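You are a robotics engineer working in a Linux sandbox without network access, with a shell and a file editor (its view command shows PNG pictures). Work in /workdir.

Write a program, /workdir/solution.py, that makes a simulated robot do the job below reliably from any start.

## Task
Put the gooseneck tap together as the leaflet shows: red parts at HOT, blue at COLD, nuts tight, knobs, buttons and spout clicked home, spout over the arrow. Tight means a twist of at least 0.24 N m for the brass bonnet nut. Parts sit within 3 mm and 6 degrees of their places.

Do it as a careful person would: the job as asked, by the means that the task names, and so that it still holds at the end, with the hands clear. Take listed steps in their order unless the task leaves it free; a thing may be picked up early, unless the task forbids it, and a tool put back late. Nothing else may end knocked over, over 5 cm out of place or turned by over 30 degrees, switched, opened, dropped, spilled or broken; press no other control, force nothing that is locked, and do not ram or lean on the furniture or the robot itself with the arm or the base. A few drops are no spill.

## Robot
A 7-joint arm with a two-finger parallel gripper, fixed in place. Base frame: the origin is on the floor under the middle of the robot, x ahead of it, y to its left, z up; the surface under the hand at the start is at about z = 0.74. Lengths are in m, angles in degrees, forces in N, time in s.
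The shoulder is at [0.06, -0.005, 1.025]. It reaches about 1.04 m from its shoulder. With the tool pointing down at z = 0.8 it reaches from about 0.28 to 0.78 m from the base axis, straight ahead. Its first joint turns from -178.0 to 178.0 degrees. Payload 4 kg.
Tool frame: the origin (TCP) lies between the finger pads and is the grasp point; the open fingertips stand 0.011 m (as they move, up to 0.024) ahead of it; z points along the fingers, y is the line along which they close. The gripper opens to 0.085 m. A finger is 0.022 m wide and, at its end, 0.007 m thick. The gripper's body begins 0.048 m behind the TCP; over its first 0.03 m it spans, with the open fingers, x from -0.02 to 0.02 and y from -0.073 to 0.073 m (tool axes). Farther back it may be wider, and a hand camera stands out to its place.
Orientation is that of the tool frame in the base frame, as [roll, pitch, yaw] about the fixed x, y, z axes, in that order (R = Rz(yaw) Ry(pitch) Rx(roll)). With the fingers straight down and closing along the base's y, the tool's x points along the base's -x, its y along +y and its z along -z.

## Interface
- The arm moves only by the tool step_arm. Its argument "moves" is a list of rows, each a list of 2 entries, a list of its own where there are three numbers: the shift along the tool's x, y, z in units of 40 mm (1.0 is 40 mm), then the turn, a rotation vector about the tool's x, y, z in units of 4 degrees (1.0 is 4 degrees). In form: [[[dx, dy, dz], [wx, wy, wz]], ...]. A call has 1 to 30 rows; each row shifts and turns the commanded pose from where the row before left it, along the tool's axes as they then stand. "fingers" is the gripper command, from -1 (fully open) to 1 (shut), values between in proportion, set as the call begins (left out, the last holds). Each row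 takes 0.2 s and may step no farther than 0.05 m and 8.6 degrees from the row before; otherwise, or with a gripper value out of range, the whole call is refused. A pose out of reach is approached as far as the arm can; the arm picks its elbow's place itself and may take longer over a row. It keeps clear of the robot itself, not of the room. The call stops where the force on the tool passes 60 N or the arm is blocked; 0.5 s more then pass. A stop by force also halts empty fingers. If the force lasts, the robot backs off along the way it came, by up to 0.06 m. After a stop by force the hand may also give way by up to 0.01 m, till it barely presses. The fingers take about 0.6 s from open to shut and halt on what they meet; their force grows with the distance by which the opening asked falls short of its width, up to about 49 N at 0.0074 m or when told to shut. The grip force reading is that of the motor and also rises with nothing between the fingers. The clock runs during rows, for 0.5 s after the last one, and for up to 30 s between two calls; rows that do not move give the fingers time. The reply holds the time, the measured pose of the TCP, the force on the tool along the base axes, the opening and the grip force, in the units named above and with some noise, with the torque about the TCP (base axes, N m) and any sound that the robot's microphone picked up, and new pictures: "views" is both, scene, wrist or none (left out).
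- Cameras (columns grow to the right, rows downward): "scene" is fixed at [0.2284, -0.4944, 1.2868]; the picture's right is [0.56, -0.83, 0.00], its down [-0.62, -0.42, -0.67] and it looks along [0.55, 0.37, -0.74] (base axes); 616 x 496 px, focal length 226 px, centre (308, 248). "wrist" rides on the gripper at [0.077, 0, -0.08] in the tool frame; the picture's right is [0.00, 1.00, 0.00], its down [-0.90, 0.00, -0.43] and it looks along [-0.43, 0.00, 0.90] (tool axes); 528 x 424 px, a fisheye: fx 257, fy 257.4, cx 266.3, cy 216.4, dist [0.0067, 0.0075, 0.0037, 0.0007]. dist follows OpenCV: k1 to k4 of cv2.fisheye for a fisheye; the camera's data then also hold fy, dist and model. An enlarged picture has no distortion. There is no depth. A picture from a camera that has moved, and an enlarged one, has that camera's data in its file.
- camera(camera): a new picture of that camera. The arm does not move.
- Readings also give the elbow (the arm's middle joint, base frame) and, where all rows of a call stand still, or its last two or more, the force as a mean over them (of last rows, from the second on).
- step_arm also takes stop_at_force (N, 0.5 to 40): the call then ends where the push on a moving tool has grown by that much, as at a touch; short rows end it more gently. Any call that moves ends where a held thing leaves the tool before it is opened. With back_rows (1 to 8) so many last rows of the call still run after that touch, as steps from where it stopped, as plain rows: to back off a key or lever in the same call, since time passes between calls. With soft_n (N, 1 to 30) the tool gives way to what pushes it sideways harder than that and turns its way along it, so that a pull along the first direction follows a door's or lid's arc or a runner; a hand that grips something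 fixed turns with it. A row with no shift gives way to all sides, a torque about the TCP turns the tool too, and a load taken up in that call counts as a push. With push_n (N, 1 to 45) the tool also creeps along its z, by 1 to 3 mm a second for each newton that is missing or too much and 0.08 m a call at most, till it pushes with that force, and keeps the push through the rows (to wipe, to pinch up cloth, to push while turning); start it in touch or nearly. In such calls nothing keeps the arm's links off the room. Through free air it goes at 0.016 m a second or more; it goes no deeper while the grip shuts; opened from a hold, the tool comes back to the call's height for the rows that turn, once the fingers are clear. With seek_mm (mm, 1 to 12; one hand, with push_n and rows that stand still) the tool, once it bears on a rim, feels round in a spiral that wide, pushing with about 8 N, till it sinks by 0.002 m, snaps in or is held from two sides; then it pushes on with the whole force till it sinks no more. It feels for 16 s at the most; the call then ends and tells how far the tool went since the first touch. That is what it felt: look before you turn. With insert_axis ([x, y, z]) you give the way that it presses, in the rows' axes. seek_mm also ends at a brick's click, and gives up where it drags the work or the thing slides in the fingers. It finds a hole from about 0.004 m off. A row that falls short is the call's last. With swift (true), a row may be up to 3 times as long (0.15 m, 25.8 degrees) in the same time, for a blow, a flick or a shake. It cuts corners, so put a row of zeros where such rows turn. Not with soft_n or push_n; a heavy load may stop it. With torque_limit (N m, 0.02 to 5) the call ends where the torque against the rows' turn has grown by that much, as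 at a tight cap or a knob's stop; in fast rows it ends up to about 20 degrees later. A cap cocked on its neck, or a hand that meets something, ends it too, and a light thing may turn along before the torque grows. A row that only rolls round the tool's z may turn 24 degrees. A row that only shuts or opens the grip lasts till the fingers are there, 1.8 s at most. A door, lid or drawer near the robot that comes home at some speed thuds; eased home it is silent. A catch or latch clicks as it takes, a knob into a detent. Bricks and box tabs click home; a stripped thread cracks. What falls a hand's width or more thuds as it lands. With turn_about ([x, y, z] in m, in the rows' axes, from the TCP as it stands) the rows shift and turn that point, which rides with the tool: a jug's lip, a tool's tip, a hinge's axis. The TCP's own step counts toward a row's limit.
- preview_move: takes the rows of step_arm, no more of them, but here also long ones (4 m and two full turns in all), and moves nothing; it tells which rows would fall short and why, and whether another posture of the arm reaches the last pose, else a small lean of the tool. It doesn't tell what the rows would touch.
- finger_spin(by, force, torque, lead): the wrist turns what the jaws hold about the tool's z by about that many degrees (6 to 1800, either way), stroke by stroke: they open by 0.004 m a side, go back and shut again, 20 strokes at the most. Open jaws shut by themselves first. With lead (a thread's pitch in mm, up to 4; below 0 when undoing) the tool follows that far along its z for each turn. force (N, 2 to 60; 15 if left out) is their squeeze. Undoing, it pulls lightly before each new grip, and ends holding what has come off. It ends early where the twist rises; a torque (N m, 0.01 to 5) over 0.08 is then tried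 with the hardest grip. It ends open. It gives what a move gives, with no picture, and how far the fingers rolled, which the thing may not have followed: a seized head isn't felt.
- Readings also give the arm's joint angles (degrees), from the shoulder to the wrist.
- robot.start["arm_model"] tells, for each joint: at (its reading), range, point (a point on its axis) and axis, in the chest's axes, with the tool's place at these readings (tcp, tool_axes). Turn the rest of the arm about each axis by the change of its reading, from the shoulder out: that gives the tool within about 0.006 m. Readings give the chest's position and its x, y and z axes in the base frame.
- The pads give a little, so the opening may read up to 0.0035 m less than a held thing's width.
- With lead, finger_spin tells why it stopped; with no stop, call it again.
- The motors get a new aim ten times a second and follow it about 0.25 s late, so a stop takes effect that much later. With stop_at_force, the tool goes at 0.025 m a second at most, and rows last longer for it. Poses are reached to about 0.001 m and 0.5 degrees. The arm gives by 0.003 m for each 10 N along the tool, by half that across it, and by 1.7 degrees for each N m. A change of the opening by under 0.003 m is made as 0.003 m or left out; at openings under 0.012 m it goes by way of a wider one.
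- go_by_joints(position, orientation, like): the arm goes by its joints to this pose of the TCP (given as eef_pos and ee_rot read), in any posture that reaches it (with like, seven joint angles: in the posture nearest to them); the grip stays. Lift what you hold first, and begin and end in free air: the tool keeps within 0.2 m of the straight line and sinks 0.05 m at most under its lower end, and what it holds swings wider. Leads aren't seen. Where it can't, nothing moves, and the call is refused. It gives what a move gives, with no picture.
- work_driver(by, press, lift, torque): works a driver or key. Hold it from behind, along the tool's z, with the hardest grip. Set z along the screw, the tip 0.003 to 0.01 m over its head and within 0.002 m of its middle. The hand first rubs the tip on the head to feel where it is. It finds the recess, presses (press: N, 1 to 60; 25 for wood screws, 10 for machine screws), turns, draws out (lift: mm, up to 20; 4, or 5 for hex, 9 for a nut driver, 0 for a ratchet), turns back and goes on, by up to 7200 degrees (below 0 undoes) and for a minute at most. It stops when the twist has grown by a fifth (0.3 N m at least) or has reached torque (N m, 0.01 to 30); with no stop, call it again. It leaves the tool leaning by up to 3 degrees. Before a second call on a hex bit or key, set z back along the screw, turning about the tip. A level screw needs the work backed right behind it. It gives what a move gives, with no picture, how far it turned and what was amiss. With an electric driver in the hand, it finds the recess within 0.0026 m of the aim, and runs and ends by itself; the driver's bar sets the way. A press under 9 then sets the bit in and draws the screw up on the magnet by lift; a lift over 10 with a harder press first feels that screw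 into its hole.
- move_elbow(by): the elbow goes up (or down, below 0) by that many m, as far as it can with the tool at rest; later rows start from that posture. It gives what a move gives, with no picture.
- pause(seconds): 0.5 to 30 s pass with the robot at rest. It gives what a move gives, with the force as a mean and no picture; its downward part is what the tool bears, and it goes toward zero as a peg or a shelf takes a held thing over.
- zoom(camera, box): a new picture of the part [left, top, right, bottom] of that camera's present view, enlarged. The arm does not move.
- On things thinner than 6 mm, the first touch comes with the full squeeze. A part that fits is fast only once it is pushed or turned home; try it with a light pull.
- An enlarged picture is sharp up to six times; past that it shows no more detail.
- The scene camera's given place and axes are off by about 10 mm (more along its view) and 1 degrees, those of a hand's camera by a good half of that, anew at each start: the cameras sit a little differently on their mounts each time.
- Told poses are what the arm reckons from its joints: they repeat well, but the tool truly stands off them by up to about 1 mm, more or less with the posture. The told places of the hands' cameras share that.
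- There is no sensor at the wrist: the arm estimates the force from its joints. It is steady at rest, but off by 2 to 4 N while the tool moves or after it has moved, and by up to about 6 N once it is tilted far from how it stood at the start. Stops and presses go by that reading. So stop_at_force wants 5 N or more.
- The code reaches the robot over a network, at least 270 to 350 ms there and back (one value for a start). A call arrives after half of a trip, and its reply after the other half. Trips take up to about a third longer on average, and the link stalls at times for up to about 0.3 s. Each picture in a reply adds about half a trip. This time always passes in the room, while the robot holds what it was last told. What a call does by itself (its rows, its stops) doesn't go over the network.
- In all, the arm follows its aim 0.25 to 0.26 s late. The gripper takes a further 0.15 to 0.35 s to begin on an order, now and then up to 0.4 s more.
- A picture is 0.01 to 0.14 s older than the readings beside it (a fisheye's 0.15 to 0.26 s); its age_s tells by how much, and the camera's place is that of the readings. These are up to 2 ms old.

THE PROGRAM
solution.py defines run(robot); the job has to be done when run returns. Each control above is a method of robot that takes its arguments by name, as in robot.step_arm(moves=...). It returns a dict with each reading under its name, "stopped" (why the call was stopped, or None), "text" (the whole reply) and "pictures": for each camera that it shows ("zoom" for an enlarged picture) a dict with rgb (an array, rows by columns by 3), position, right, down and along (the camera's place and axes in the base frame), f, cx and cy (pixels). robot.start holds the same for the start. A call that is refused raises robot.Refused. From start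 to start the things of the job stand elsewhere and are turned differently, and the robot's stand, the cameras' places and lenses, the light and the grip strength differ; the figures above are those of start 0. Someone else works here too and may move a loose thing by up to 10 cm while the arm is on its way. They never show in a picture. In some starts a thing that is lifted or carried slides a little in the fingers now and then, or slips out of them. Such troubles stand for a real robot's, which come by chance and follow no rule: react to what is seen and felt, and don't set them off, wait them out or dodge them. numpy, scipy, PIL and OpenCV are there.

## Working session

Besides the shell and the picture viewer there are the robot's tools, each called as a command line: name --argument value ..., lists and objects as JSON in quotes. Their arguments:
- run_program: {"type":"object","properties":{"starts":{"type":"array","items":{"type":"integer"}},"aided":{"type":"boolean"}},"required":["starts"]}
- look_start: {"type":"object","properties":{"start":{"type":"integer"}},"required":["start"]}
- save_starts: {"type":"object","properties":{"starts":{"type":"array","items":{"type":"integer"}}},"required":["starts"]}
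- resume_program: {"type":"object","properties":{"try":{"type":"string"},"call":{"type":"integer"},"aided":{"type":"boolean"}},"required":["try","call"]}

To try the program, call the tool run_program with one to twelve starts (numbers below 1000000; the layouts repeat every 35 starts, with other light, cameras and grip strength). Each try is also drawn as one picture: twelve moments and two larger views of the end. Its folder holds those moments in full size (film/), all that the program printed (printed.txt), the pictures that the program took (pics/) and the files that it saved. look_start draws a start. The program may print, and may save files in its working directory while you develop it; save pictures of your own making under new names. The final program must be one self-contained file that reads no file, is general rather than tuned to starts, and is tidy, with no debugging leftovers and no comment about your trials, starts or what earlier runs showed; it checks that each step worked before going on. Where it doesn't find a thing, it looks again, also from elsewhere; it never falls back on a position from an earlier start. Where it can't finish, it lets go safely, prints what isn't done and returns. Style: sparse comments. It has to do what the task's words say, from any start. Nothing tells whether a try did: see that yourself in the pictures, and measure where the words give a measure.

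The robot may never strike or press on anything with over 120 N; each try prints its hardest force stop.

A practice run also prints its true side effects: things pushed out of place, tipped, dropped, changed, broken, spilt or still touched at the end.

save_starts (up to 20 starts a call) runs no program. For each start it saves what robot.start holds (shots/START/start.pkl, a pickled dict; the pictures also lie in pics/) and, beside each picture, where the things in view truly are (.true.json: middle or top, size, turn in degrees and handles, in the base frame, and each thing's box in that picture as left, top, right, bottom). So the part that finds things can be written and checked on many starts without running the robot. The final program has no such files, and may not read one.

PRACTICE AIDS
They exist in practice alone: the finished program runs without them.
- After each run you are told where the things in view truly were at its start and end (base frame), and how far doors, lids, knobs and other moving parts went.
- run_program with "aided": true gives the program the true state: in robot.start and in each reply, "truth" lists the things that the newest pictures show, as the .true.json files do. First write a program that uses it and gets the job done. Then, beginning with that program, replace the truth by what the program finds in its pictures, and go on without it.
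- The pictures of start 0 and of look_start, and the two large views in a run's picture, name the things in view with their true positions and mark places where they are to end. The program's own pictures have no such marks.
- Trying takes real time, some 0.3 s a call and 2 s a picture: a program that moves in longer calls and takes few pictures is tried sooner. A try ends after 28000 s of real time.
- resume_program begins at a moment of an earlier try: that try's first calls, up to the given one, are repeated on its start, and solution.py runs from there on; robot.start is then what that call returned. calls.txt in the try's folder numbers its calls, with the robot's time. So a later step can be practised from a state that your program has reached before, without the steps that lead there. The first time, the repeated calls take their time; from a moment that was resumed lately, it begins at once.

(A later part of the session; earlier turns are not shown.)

View /workdir/tmp/a.png

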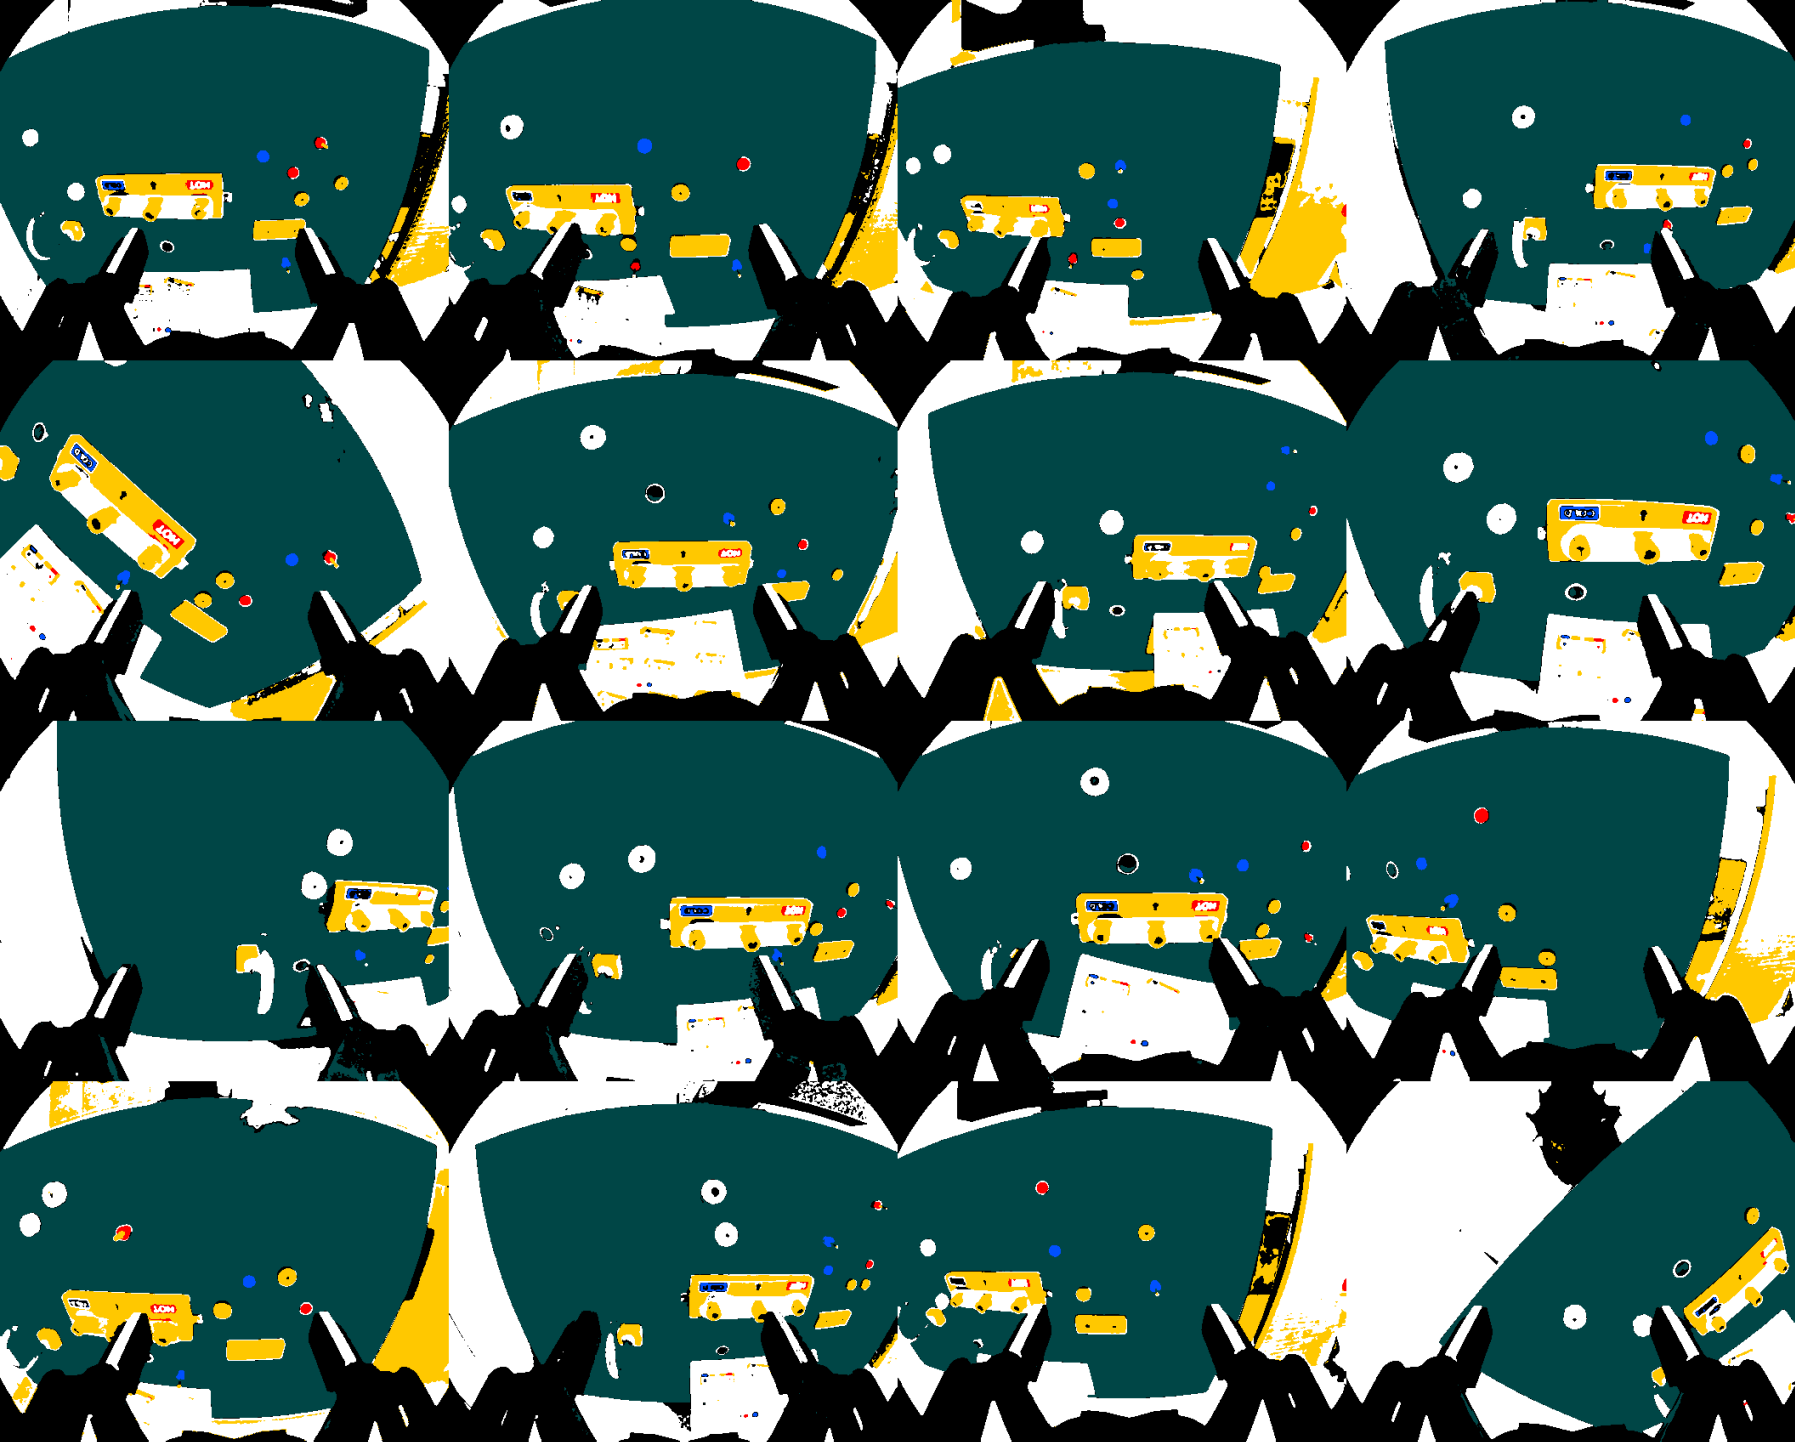

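```bash
cd /workdir && ls && ls dev runs tmp | head -150 && cat dev/vis.py && cat dev/lib0.py && cat dev/lib1.py
```

```text
dev
mont.py
pics
runs
shots
solution.py
start0
tab.py
tmp
dev:
e1.py
e2.py
e3.py
e4.py
e5.py
e6.py
e7.py
e8.py
lib0.py
lib1.py
m1.py
m1b.py
m2.py
m3.py
m4.py
m5.py
m6.py
mount0.npy
mount0b.npy
tri.py
vis.py

runs:
001_start0
003_start0
004_start0
005_start0
006_start0
007_start0
008_start0
009_start0
010_start0
011_start0
012_start0
013_start0

tmp:
a.png
b.png
import numpy as np, cv2
from scipy.optimize import least_squares
from scipy.spatial.transform import Rotation as Rot
UP=np.array([0.,0,1])
def rotvec(v): return Rot.from_rotvec(v).as_matrix()
class View:
    def __init__(s,pic,mount=np.zeros(6)):
        s.rgb=pic['rgb']; s.f=pic['f']; s.fy=pic.get('fy',pic['f']); s.cx=pic['cx']; s.cy=pic['cy']
        s.dist=pic.get('dist') if pic.get('model')=='fisheye' else None
        s.p0=np.array(pic['position'],float)
        u,_,vt=np.linalg.svd(np.column_stack([pic['right'],pic['down'],pic['along']])); s.R0=u@vt
        s.remount(mount)
    def remount(s,m):
        s.p=s.p0+s.R0@m[:3]; s.R=s.R0@rotvec(m[3:6])
    def pixel(s,P):
        v=(np.asarray(P)-s.p)@s.R
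        if s.dist is None:
            k=1/np.maximum(v[...,2],1e-6)
        else:
            r=np.hypot(v[...,0],v[...,1])+1e-12; t=np.arctan2(r,v[...,2])
            k=t*(1+sum(d*t**(2*i+2) for i,d in enumerate(s.dist)))/r
        return np.stack([s.cx+s.f*k*v[...,0],s.cy+s.fy*k*v[...,1]],-1)
    def ray(s,uv):
        uv=np.asarray(uv,float)
        x,y=(uv[...,0]-s.cx)/s.f,(uv[...,1]-s.cy)/s.fy
        z=np.ones_like(x)
        if s.dist is not None:
            r=np.hypot(x,y)+1e-12; t=r
            for _ in range(8): t=r/(1+sum(d*t**(2*i+2) for i,d in enumerate(s.dist)))
            x,y,z=x/r*np.sin(t),y/r*np.sin(t),np.cos(t)
        return np.stack([x,y,z],-1)@s.R.T
    def on_plane(s,uv,C,n=UP):
        d=s.ray(uv); return s.p+d*(((C-s.p)@n)/(d@n))[...,None]
    def sample(s,P,img=None):
        uv=s.pixel(P).astype(np.float32)
        img=s.rgb.astype(np.float32) if img is None else img
        h,w=img.shape[:2]
        ok=(uv[...,0]>1)&(uv[...,0]<w-2)&(uv[...,1]>1)&(uv[...,1]<h-2)
        return cv2.remap(img,uv[...,0],uv[...,1],cv2.INTER_LINEAR,borderMode=cv2.BORDER_REPLICATE),ok
def plane_axes(n):
    a=np.cross([0,1,0] if abs(n[1])<0.9 else [1,0,0],n); a/=np.linalg.norm(a); return a,np.cross(n,a)
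def ring_search(v,C,radii,span,n=UP,res=0.0004):
    a,b=plane_axes(n); k=int(max(radii)/res)+3; m=int(span/res)
    g=np.arange(-k-m,k+m+1)*res
    px=np.linalg.norm(C-v.p)/v.f
    img=cv2.GaussianBlur(np.sqrt(v.rgb.astype(np.float32)+4),(0,0),max(0.5,0.5*res/px))
    I,ok=v.sample(C+g[None,:,None]*a+g[:,None,None]*b,img)
    gx,gy=cv2.Sobel(I,cv2.CV_32F,1,0)/8,cv2.Sobel(I,cv2.CV_32F,0,1)/8
    c,s,e=(gx*gx-gy*gy).sum(-1),(2*gx*gy).sum(-1),(gx*gx+gy*gy).sum(-1)
    w=ok/(e+0.3**2+1e-9)
    y,x=np.mgrid[-k:k+1,-k:k+1]; r=np.hypot(x,y)+1e-9
    T=sum(np.exp(-0.5*(r-q/res)**2/0.7**2)/q for q in radii); T/=T.sum()
    S=cv2.matchTemplate((c*w).astype(np.float32),(T*(x*x-y*y)/r**2).astype(np.float32),cv2.TM_CCORR)+cv2.matchTemplate((s*w).astype(np.float32),(T*2*x*y/r**2).astype(np.float32),cv2.TM_CCORR)
    j,i=np.unravel_index(S.argmax(),S.shape)
    return C+(i-m)*res*a+(j-m)*res*b,float(S.max())
def ring_edges(v,C,r,width,n=UP,count=90):
    a,b=plane_axes(n); t=np.arange(count)*2*np.pi/count
    d=np.cos(t)[:,None]*a+np.sin(t)[:,None]*b
    step=0.5*np.linalg.norm(C-v.p)/v.f; m=int(width/step)+2
    s=np.arange(-m-2,m+3)*step
    I,ok=v.sample(C+(r+s)[None,:,None]*d[:,None,:],cv2.GaussianBlur(v.rgb.astype(np.float32),(0,0),0.8))
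    G=np.linalg.norm(I[:,4:]-I[:,:-4],axis=-1); s=s[2:-2]
    i=np.argmax(np.sqrt(G)*np.exp(-0.5*(s/width)**2),1); row=np.arange(count)
    good=ok.all(1)&(i>0)&(i<len(s)-1); i=np.clip(i,1,len(s)-2)
    g0,g1,g2=G[row,i-1],G[row,i],G[row,i+1]
    off=np.clip(0.5*(g0-g2)/np.minimum(g0-2*g1+g2,-1e-6),-1,1)
    good&=g1>7
    return v.pixel(C+(r+s[i]+off*step)[:,None]*d)[good]
import numpy as np, pickle, cv2
from scipy.spatial.transform import Rotation as Rot
np.set_printoptions(precision=4,suppress=True,linewidth=200)
def pose_of(r):
    return np.array(r['eef_pos'],float), Rot.from_euler('xyz',r['ee_rot'],degrees=True).as_matrix()
def Rz(a): return Rot.from_euler('z',a,degrees=True).as_matrix()
def Ry(a): return Rot.from_euler('y',a,degrees=True).as_matrix()
def down(yaw=0,lean=0):
    return Rz(yaw)@Ry(-lean)@np.diag([-1.,1,-1])
def brief(r):
    return ' '.join(f"{k}={r.get(k)}" for k in ('clock','eef_pos','ee_rot','wrist_force','wrist_torque','opening','gripper_force','stopped'))
class Arm:
    def __init__(s,robot):
        s.robot=robot; s.r=robot.start; s.p,s.R=pose_of(s.r); s.n=0; s.truth={}
        s.note(s.r)
    def note(s,r):
        if 'eef_pos' in r: s.r=r
        s.lasttruth=r.get('truth')
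        return r
    def rows(s,p,R,step=0.04,turn=8,p0=None,R0=None):
        p0=s.p if p0 is None else p0; R0=s.R if R0 is None else R0
        rv=Rot.from_matrix(R0.T@R).as_rotvec(degrees=True)
        n=max(1,int(np.ceil(max(np.linalg.norm(p-p0)/step,np.linalg.norm(rv)/turn))))
        out=[];Rc=R0
        for i in range(n):
            out.append([list(Rc.T@(p-p0)/n/0.04),list(rv/n/4)])
            Rc=Rc@Rot.from_rotvec(rv/n,degrees=True).as_matrix()
        return out
    def go(s,p=None,R=None,step=0.04,turn=8,hold=0,tag='',sync=True,**kw):
        if sync: s.p,s.R=pose_of(s.r)
        p=s.p if p is None else np.array(p,float); R=s.R if R is None else R
        rows=s.rows(p,R,step,turn)+[[[0,0,0],[0,0,0]]]*hold
        for i in range(0,len(rows),30):
            r=s.note(s.robot.step_arm(moves=rows[i:i+30],**kw))
            if r['stopped']: break
        s.p,s.R=p,R
        if r['stopped']: s.p,s.R=pose_of(r)
        print(tag,'go',p,'->',brief(r), extra(r))
        return r
    def grip(s,w,rows=1,**kw):
        r=s.note(s.robot.step_arm(moves=[[[0,0,0],[0,0,0]]]*rows,fingers=float(np.clip(1-2*w/0.085,-1,1)),**kw))
        print('grip',w,brief(r),extra(r)); return r
    def zoom(s,P,half,name,cam='wrist',ref=None):
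        if cam=='wrist':
            p,R=pose_of(s.r)
            c=dict(position=p+R@[0.077,0,-0.08],right=R@[0,1,0],down=R@[-0.9038,0,-0.4279],along=R@[-0.4279,0,0.9038])
            d=np.array(P)-c['position']; v=np.array([d@c['right'],d@c['down'],d@c['along']])
            th=np.arctan2(np.hypot(v[0],v[1]),v[2]); k=th*257/np.hypot(v[0],v[1])
            u,w=266.3+k*v[0],216.4+k*v[1]; h=half/np.linalg.norm(d)*257
        else:
            c=s.robot.start['pictures']['scene'] if ref is None else ref
            d=np.array(P)-c['position']; z=d@c['along']
            u,w=c['cx']+c['f']*(d@c['right'])/z,c['cy']+c['f']*(d@c['down'])/z; h=half/z*c['f']
        W,H=(528,424) if cam=='wrist' else (616,496)
        box=[int(max(0,u-h)),int(max(0,w-h)),int(min(W,u+h)),int(min(H,w+h))]
        r=s.robot.zoom(camera=cam,box=box)
        pic=r['pictures']['zoom']; s.lasttruth=r.get('truth')
        cv2.imwrite(name+'.png',pic['rgb'][...,::-1])
        pickle.dump(dict(pic=pic,pose=pose_of(s.r),truth=r.get('truth'),box=box),open(name+'.pkl','wb'))
        return pic
KEYS=('clock','eef_pos','ee_rot','wrist_force','wrist_torque','opening','gripper_force','joint angles','elbow','chest position','chest axes')
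def extra(r):
    return ' ## '.join(l for l in r['text'].split('\n') if l.split(':')[0] not in KEYS)
def eul(R): return list(Rot.from_matrix(R).as_euler('xyz',degrees=True))
MOUNT=np.array([0.00364,0.00056,-0.00429,0.0114,-0.0032,0.0024])
Z=[[0,0,0],[0,0,0]]
SEAT=np.array([[0.6096,-0.148,0.814],[0.6097,-0.2496,0.824],[0.6098,-0.3511,0.814]])
def tip(w): return 0.011+np.sqrt(0.05715**2-(w/2-0.0054)**2)-0.0435
_go=Arm.go
def go2(s,*a,**k):
    k.setdefault('sync',False); return _go(s,*a,**k)
Arm.go=go2
def meas(a,C,R,name,span=0.004):
    C=np.array(C,float)
    pic=a.zoom(C,max(R)+span+0.006,name); p,Rt=pose_of(a.r)
    v=View(pic); v.p0=p+Rt@[0.077,0,-0.081]; v.remount(MOUNT)
    c,sc=ring_search(v,C,R,span)
    E=[ring_edges(v,c,r,0.0006) for r in R]
    f=lambda q:np.concatenate([np.linalg.norm(v.on_plane(e,q)-q,axis=1)-r for e,r in zip(E,R)])*1e3
    s=least_squares(f,c,loss='soft_l1',f_scale=0.05,x_scale=1e-3)
    print('meas',name,c,round(sc,2),s.x,np.median(abs(s.fun)).round(3)); return s.x
def brief(r):
    return ' '.join(f"{k}={r.get(n)}" for k,n in (('t','clock'),('p','eef_pos'),('r','ee_rot'),('F','wrist_force'),('T','wrist_torque'),('w','opening'),('g','gripper_force'),('st','stopped'))).replace(', ',',')
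def extra(r):
    return ' ## '.join(l for l in r['text'].split('\n') if l.split(':')[0] not in KEYS and not l.startswith('joints allow'))
def tr(a,*names):
    r=a.robot.camera(camera='scene')
    for t in r.get('truth') or []:
        if any(n in t['name'] for n in names): print('   TRUE',t['name'],t['centre'],'yaw',t['yaw'],'tilt',t['tilt'],t['foot_top_z'])

_ex=extra
def extra(r): return _ex(r)[:150]
_br=brief
def brief(r): return _br(r)[:190]
```

```bash
cd /workdir && cat dev/m1.py && cat dev/m6.py && cat mont.py && nproc && free -g && python3 -c "import numpy, scipy, cv2; print(numpy.__version__, scipy.__version__, cv2.__version__)"
```

```text
import sys,pickle; sys.path.insert(0,'dev')
from vis import *
np.set_printoptions(precision=5,suppress=True,linewidth=200)
D='runs/005_start0/'
names=[(f'c{k}_{i}',i) for k in range(4) for i in range(3)]+[(f'd{i}',i) for i in range(3)]
V=[];offs=[]
for n,i in names:
    d=pickle.load(open(D+n+'.pkl','rb')); V.append((View(d['pic']),i)); p,R=d['pose']
    offs.append(np.r_[R.T@(V[-1][0].p0-p),R.T@V[-1][0].R0[:,2]])
print(np.mean(offs,0),np.std(offs,0))
C=np.array([[0.61,-0.15,0.812],[0.61,-0.25,0.824],[0.61,-0.35,0.812]])
R=np.array([[0.0135,0.0103],[0.015,0.0115],[0.0135,0.0103]])
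E=[]
for v,i in V:
    best=max((ring_search(v,C[i],R[i]*k,0.012)+(k,) for k in np.arange(0.88,1.12,0.02)),key=lambda t:t[1])
    c,sc,k=best; print(i,c,round(sc,2),round(k,2))
    E.append([ring_edges(v,c,r*k,0.0006) for r in R[i]])
def res(x):
    out=[]
    for (v,i),e in zip(V,E):
        v.remount(x[:6]); c=x[6+3*i:9+3*i]
        if len(x)>21: v.f=v.fy=v.f0*(1+x[21])
        for j in range(2):
            out.append(np.linalg.norm(v.on_plane(e[j],c)-c,axis=1)-x[15+2*i+j])
    return np.concatenate(out)*1e3
for v,i in V: v.f0=v.f
x=np.r_[np.zeros(6),C.ravel(),R.ravel()]
for it in range(3):
    s=least_squares(res,x,loss='soft_l1',f_scale=0.1,x_scale=1e-3); x=s.x
    print(x[:6],x[6:15].reshape(3,3),x[15:],np.median(abs(s.fun)))
    res(x)
    E=[[ring_edges(v,x[6+3*i:9+3*i],x[15+2*i+j],0.0005) for j in range(2)] for v,i in V]
s=least_squares(res,np.r_[x,0],loss='soft_l1',f_scale=0.1,x_scale=1e-3); print(s.x,np.median(abs(s.fun)))
res(np.r_[x,0])
for (v,i),e in zip(V,E):
    c=x[6+3*i:9+3*i]
    f=lambda q:np.concatenate([np.linalg.norm(v.on_plane(e[j],q)-q,axis=1)-x[15+2*i+j] for j in range(2)])*1e3
    s=least_squares(f,c,loss='soft_l1',f_scale=0.05,x_scale=1e-3); print(i,((s.x-c)*1e3).round(2),np.median(abs(s.fun)).round(3))
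np.save('dev/mount0.npy',x[:6])
import sys,pickle; sys.path.insert(0,'dev'); sys.path.insert(0,'.')
from vis import *
from mont import mont
def classes(rgb):
    I=cv2.GaussianBlur(rgb.astype(np.float32),(0,0),0.7)+6
    r,g,b=I[...,0],I[...,1],I[...,2]
    top=I.max(-1)
    red=(r>1.7*g)&(r>1.5*b)&(g<1.6*b)&(r>40)
    blue=(b>1.42*g)&(b>1.7*r)&(b>40)
    tan=(r>1.5*b)&(g>1.25*b)&(r>0.9*g)&(r>45)&~red
    pale=(r>0.86*g)&(r>0.8*b)&(top>80)&~red&~tan
    teal=(r<0.84*g)&(b>0.7*g)&~blue&(top>22)
    return red,blue,tan,pale,teal
out=[]
for s in [int(a) for a in sys.argv[1:]]:
    d=pickle.load(open(f'shots/{s}/start.pkl','rb')); im=d['pictures']['wrist']['rgb']
    o=np.zeros_like(im)
    for m,c in zip(classes(im),[(0,0,255),(255,80,0),(0,200,255),(255,255,255),(70,70,0)]): o[m]=c
    out.append(o)
mont(out,'tmp/a.png',4,0.85)
import sys,cv2,numpy as np
def mont(files,out,cols=3,scale=1.0):
    ims=[cv2.imread(f) if isinstance(f,str) else f for f in files]
    h=max(i.shape[0] for i in ims); w=max(i.shape[1] for i in ims)
    rows=(len(ims)+cols-1)//cols
    M=np.zeros((rows*h,cols*w,3),np.uint8)
    for k,i in enumerate(ims):
        M[k//cols*h:k//cols*h+i.shape[0],k%cols*w:k%cols*w+i.shape[1]]=i
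    if scale!=1: M=cv2.resize(M,None,fx=scale,fy=scale,interpolation=cv2.INTER_AREA if scale<1 else cv2.INTER_CUBIC)
    cv2.imwrite(out,M)
if __name__=='__main__':
    mont(sys.argv[4:],sys.argv[1],int(sys.argv[2]),float(sys.argv[3]))
2
               total        used        free      shared  buff/cache   available
Mem:               3           0           3           0           0           3
Swap:              0           0           0
2.3.5 1.16.1 4.12.0
```

View /workdir/start0/pics/000_scene.png

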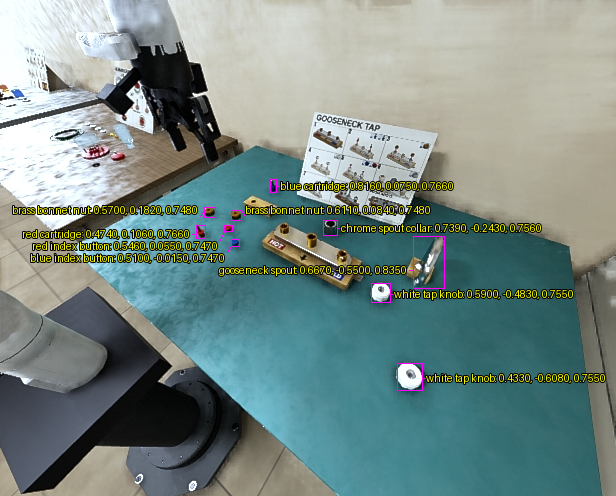

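View /workdir/start0/pics/000_wrist.png

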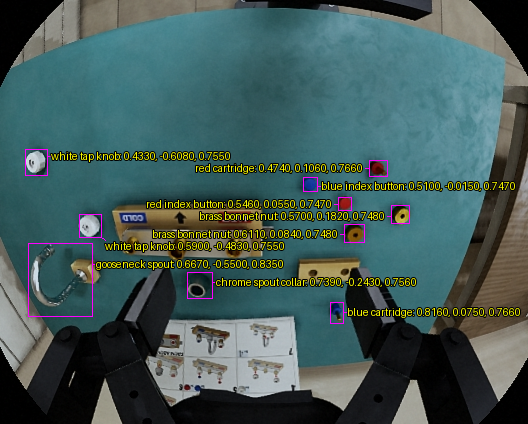

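```bash
cd /workdir && cat dev/e7.py; echo ------; cat dev/e8.py; echo -----; cat tab.py; ls runs/013_start0 runs/013_start0/film; cat runs/011_start0/calls.txt | tail -30; cat shots/0/pics/*wrist.true.json | head -120
```

```text
def run(robot):
    a=Arm(robot)
    r=a.note(robot.go_by_joints(position=[0.5,-0.2,1.0],orientation=eul(down(180)),like=[20,20,0,80,0,80,0]))
    a.p,a.R=np.array([0.5,-0.2,1.0]),down(180)
    c=robot.start['pictures']['scene']['position']
    P=np.array([0.55,-0.2,1.05])
    d=P+[0,0,0.08]-c; yaw=np.degrees(np.arctan2(d[1],d[0])); el=np.degrees(np.arctan2(-d[2],np.hypot(d[0],d[1])))
    R=down(yaw+180,0)
    R=Rz(yaw)@Ry(el)@Rz(180)@np.diag([-1.,1,-1])
    a.go(P,R,hold=2); a.zoom(P-R[:,2]*0.1,0.17,'g0','scene')
    a.grip(0.036); a.zoom(P-R[:,2]*0.1,0.17,'g1','scene')
    R=R@Rz(90)
    a.go(P,R,hold=2); a.zoom(P-R[:,2]*0.1,0.17,'g2','scene')
    a.grip(0.085); R=R@Rz(90)
    a.go(P,R,hold=2); a.zoom(P-R[:,2]*0.1,0.17,'g3','scene')
    a.go([0.55,-0.3,1.0],down(270))
    a.go([0.66,-0.33,0.90],down(270,-10)@Ry(0) if 0 else Rz(-90)@Ry(-50)@Rz(180)@np.diag([-1.,1,-1]),hold=2,views='both')
    a.zoom([0.667,-0.55,0.85],0.11,'sp4')
------
def run(robot):
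    robot.start.update(robot.pause(seconds=0.5)); robot.start['pictures']=robot.camera(camera='scene')['pictures']
    a=Arm(robot); S=SEAT[1]
    a.grip(0.065); a.go(a.p+[0,0,0.12],hold=2); a.p,a.R=pose_of(a.r)
    tr(a,'collar')
    R=Ry(-28)@down(180)
    ph=np.radians(28)
    G=np.array([0.7185-0.055-0.055*np.sin(ph),-0.55,0.861+0.055*np.cos(ph)])-R[:,2]*0.003
    a.go([0.56,-0.35,1.0],R,fingers=-0.2)
    a.go(G-R[:,2]*0.06,R,hold=2,views='both')
    a.go(G,hold=2); a.grip(0); tr(a,'goose')
    a.go(G+[0,0,0.04],step=0.01,hold=2); tr(a,'goose')
    a.zoom([0.72,-0.55,0.81],0.04,'h0','scene')
    a.zoom([0.72,-0.55,0.81],0.06,'h1')
    a.go(G+[-0.06,0.1,0.09],hold=2)
    D=np.array([S[0]-0.7195,S[1]+0.55,0.824-0.743+0.004])
    a.go(G+D+[0,0,0.01],hold=2); tr(a,'goose')
    a.go(G+D,hold=2)
    a.zoom(S+[0,0,0.02],0.04,'h2','scene'); a.zoom(S+[0,0,0.02],0.06,'h3')
    a.go(a.p-[0,0,0.04],step=0.002,stop_at_force=6,hold=2); tr(a,'goose')
    a.zoom(S+[0,0,0.02],0.04,'h4','scene')
    for f in (10,20,30,40,45):
        r=a.note(robot.step_arm(moves=[Z]*10,push_n=f)); print('push',f,brief(r),extra(r)); tr(a,'goose')
        if 'snap' in r['text']: break
    a.zoom(S+[0,0,0.02],0.04,'h5','scene')
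-----
import pickle,json,numpy as np
np.set_printoptions(precision=3,suppress=True,linewidth=200)
for s in range(20):
    d=pickle.load(open(f'shots/{s}/start.pkl','rb'))
    T={}
    for c in('scene','wrist'):
        for t in json.load(open(f'shots/{s}/pics/000_{c}.true.json'))['things']:
            T[(t['name'],tuple(t['centre']))]=t
    w=d['pictures']['wrist'];sc=d['pictures']['scene']
    print(s,d['eef_pos'],d['ee_rot'],'sh',d['chest position'],d['chest axes'][0],d['joint angles'])
    print('   scene',sc['position'],sc['along'],sc['f'],sc['rgb'].shape,'wrist',w['f'],w['cx'],w['cy'],w['rgb'].shape)
    print('   ',' | '.join(f"{n.split()[0][:2]}{n.split()[-1][:4]} {c[0]:.2f},{c[1]:.2f}"+(f" y{t['yaw']} s{t['size']} {t['foot_top_z']}" if 'goose' in n else '') for (n,c),t in T.items()))
print(d.keys(),w.keys())
runs/013_start0:
calls.txt
film
film.png
h0.pkl
h0.png
h1.pkl
h1.png
h2.pkl
h2.png
h3.pkl
h3.png
h4.pkl
h4.png
h5.pkl
h5.png
pics
printed.txt
solution.py

runs/013_start0/film:
00_289s.png
01_291s.png
02_295s.png
03_305s.png
04_307s.png
05_313s.png
06_318s.png
07_322s.png
08_325s.png
09_331s.png
10_335s.png
11_335s.png
1 10.6 s go_by_joints
2 13.0 s step_arm
3 13.3 s zoom
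4 14.9 s step_arm
5 15.2 s zoom
6 19.0 s step_arm
7 19.2 s zoom
8 21.0 s step_arm
9 24.6 s step_arm
10 24.9 s zoom
11 29.0 s step_arm
12 30.0 s step_arm
13 30.6 s zoom
{"time_s": 0.0, "things": [{"name": "red cartridge", "centre": [0.474, 0.106, 0.766], "size": [0.024, 0.024, 0.052], "yaw": 160.0, "tilt": 0, "foot_top_z": [0.74, 0.792], "box": [369, 160, 387, 176]}, {"name": "blue cartridge", "centre": [0.816, 0.075, 0.766], "size": [0.024, 0.024, 0.052], "yaw": -67.0, "tilt": 0, "foot_top_z": [0.74, 0.792], "box": [330, 302, 343, 323]}, {"name": "chrome spout collar", "centre": [0.739, -0.243, 0.756], "size": [0.05, 0.05, 0.032], "yaw": 83.0, "tilt": 0, "foot_top_z": [0.74, 0.772], "box": [187, 272, 212, 298]}, {"name": "brass bonnet nut", "centre": [0.57, 0.182, 0.748], "size": [0.036, 0.036, 0.017], "yaw": -159.0, "tilt": 0, "foot_top_z": [0.74, 0.757], "box": [391, 205, 409, 223]}, {"name": "brass bonnet nut", "centre": [0.611, 0.084, 0.748], "size": [0.036, 0.036, 0.017], "yaw": 141.0, "tilt": 0, "foot_top_z": [0.74, 0.757], "box": [344, 224, 364, 242]}, {"name": "white tap knob", "centre": [0.59, -0.483, 0.755], "size": [0.046, 0.046, 0.031], "yaw": -81.0, "tilt": 0, "foot_top_z": [0.74, 0.771], "box": [79, 214, 101, 237]}, {"name": "white tap knob", "centre": [0.433, -0.608, 0.755], "size": [0.046, 0.046, 0.031], "yaw": 152.0, "tilt": 0, "foot_top_z": [0.74, 0.771], "box": [25, 149, 47, 175]}, {"name": "red index button", "centre": [0.546, 0.055, 0.747], "size": [0.024, 0.024, 0.015], "yaw": 90.0, "tilt": 0, "foot_top_z": [0.74, 0.755], "box": [338, 197, 351, 210]}, {"name": "blue index button", "centre": [0.51, -0.015, 0.747], "size": [0.024, 0.024, 0.015], "yaw": -134.0, "tilt": 0, "foot_top_z": [0.74, 0.755], "box": [303, 177, 317, 191]}, {"name": "gooseneck spout",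 "centre": [0.667, -0.55, 0.835], "size": [0.036, 0.139, 0.181], "yaw": -90.0, "tilt": 1, "foot_top_z": [0.743, 0.927], "box": [28, 243, 92, 316]}]}
```

```bash
cd /workdir && python3 -c "
import pickle,numpy as np
d=pickle.load(open('shots/4/start.pkl','rb'))
for k,v in d.items():
    if k=='pictures':
        for c,p in v.items(): print(c,{a:(b if a!='rgb' else b.shape) for a,b in p.items()})
    else: print(k,v)
"
```

```text
stopped None
text clock: 0.0
eef_pos: [0.5077, -0.1945, 1.032]
ee_rot: [180.0, 0.1, 180.0]
wrist_force: [0.0, 0.0, 0.0]
wrist_torque: [0.0, 0.0, 0.0]
opening: 0.0852
gripper_force: 0.1
joint angles: [0.8, 28.2, 40.5, 77.4, -18.2, 80.8, -140.9]
elbow: [0.2621, -0.004, 1.3939]
chest position: [0.0001, -0.0001, 1.025]
chest axes: [[1.0, -0.0002, 0.0], [0.0002, 1.0, 0.0], [0.0, 0.0, 1.0]]
clock 0.0
eef_pos [0.5077, -0.1945, 1.032]
ee_rot [180.0, 0.1, 180.0]
wrist_force [0.0, 0.0, 0.0]
wrist_torque [0.0, 0.0, 0.0]
opening 0.0852
gripper_force 0.1
joint angles [0.8, 28.2, 40.5, 77.4, -18.2, 80.8, -140.9]
elbow [0.2621, -0.004, 1.3939]
chest position [0.0001, -0.0001, 1.025]
chest axes [[1.0, -0.0002, 0.0], [0.0002, 1.0, 0.0], [0.0, 0.0, 1.0]]
scene {'position': array([0.4017, 0.4903, 1.4466]), 'right': array([-0.9851, -0.1718,  0.    ]), 'down': array([-0.1297,  0.7437, -0.6558]), 'along': array([ 0.1127, -0.646 , -0.7549]), 'f': 289.8, 'cx': 308.0, 'cy': 248.0, 'age_s': 0.088, 'rgb': (496, 616, 3)}
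wrist {'position': array([ 0.4311, -0.1942,  1.1127]), 'right': array([2.e-04, 1.e+00, 6.e-04]), 'down': array([ 9.014e-01, -4.000e-04,  4.330e-01]), 'along': array([ 4.330e-01,  4.000e-04, -9.014e-01]), 'f': 257.0, 'cx': 266.3, 'cy': 216.4, 'fy': 257.4, 'dist': array([0.0067, 0.0075, 0.0037, 0.0007]), 'model': 'fisheye', 'age_s': 0.213, 'rgb': (424, 528, 3)}
arm_model {'at': [0.83, 28.19, 40.45, 77.45, -18.18, 80.75, -140.91], 'range': [[-175.0, 175.0], [-126.0, 126.0], [-175.0, 175.0], [2.0, 145.0], [-175.0, 175.0], [-117.0, 117.0], [-175.0, 175.0]], 'point': [[0.06, 0.0, -0.1284], [0.0601, -0.0054, 0.0], [0.1595, -0.0103, 0.1854], [0.2625, -0.004, 0.3689], [0.4258, -0.1288, 0.3337], [0.5071, -0.1946, 0.3169], [0.5075, -0.1944, 0.1494]], 'axis': [[0.0, 0.0, 1.0], [-0.0144, 0.9999, 0.0], [-0.4724, -0.0068, -0.8814], [0.5608, 0.7691, -0.3065], [-0.7664, 0.6223, 0.1593], [0.6306, 0.7761, 0.0015], [-0.002, -0.0003, 1.0]], 'slides': [False, False, False, False, False, False, False], 'tcp': [0.5078, -0.1943, 0.0074], 'tool_axes': [[-1.0, 0.0001, -0.002], [0.0001, 1.0, 0.0003], [0.002, 0.0003, -1.0]]}
```

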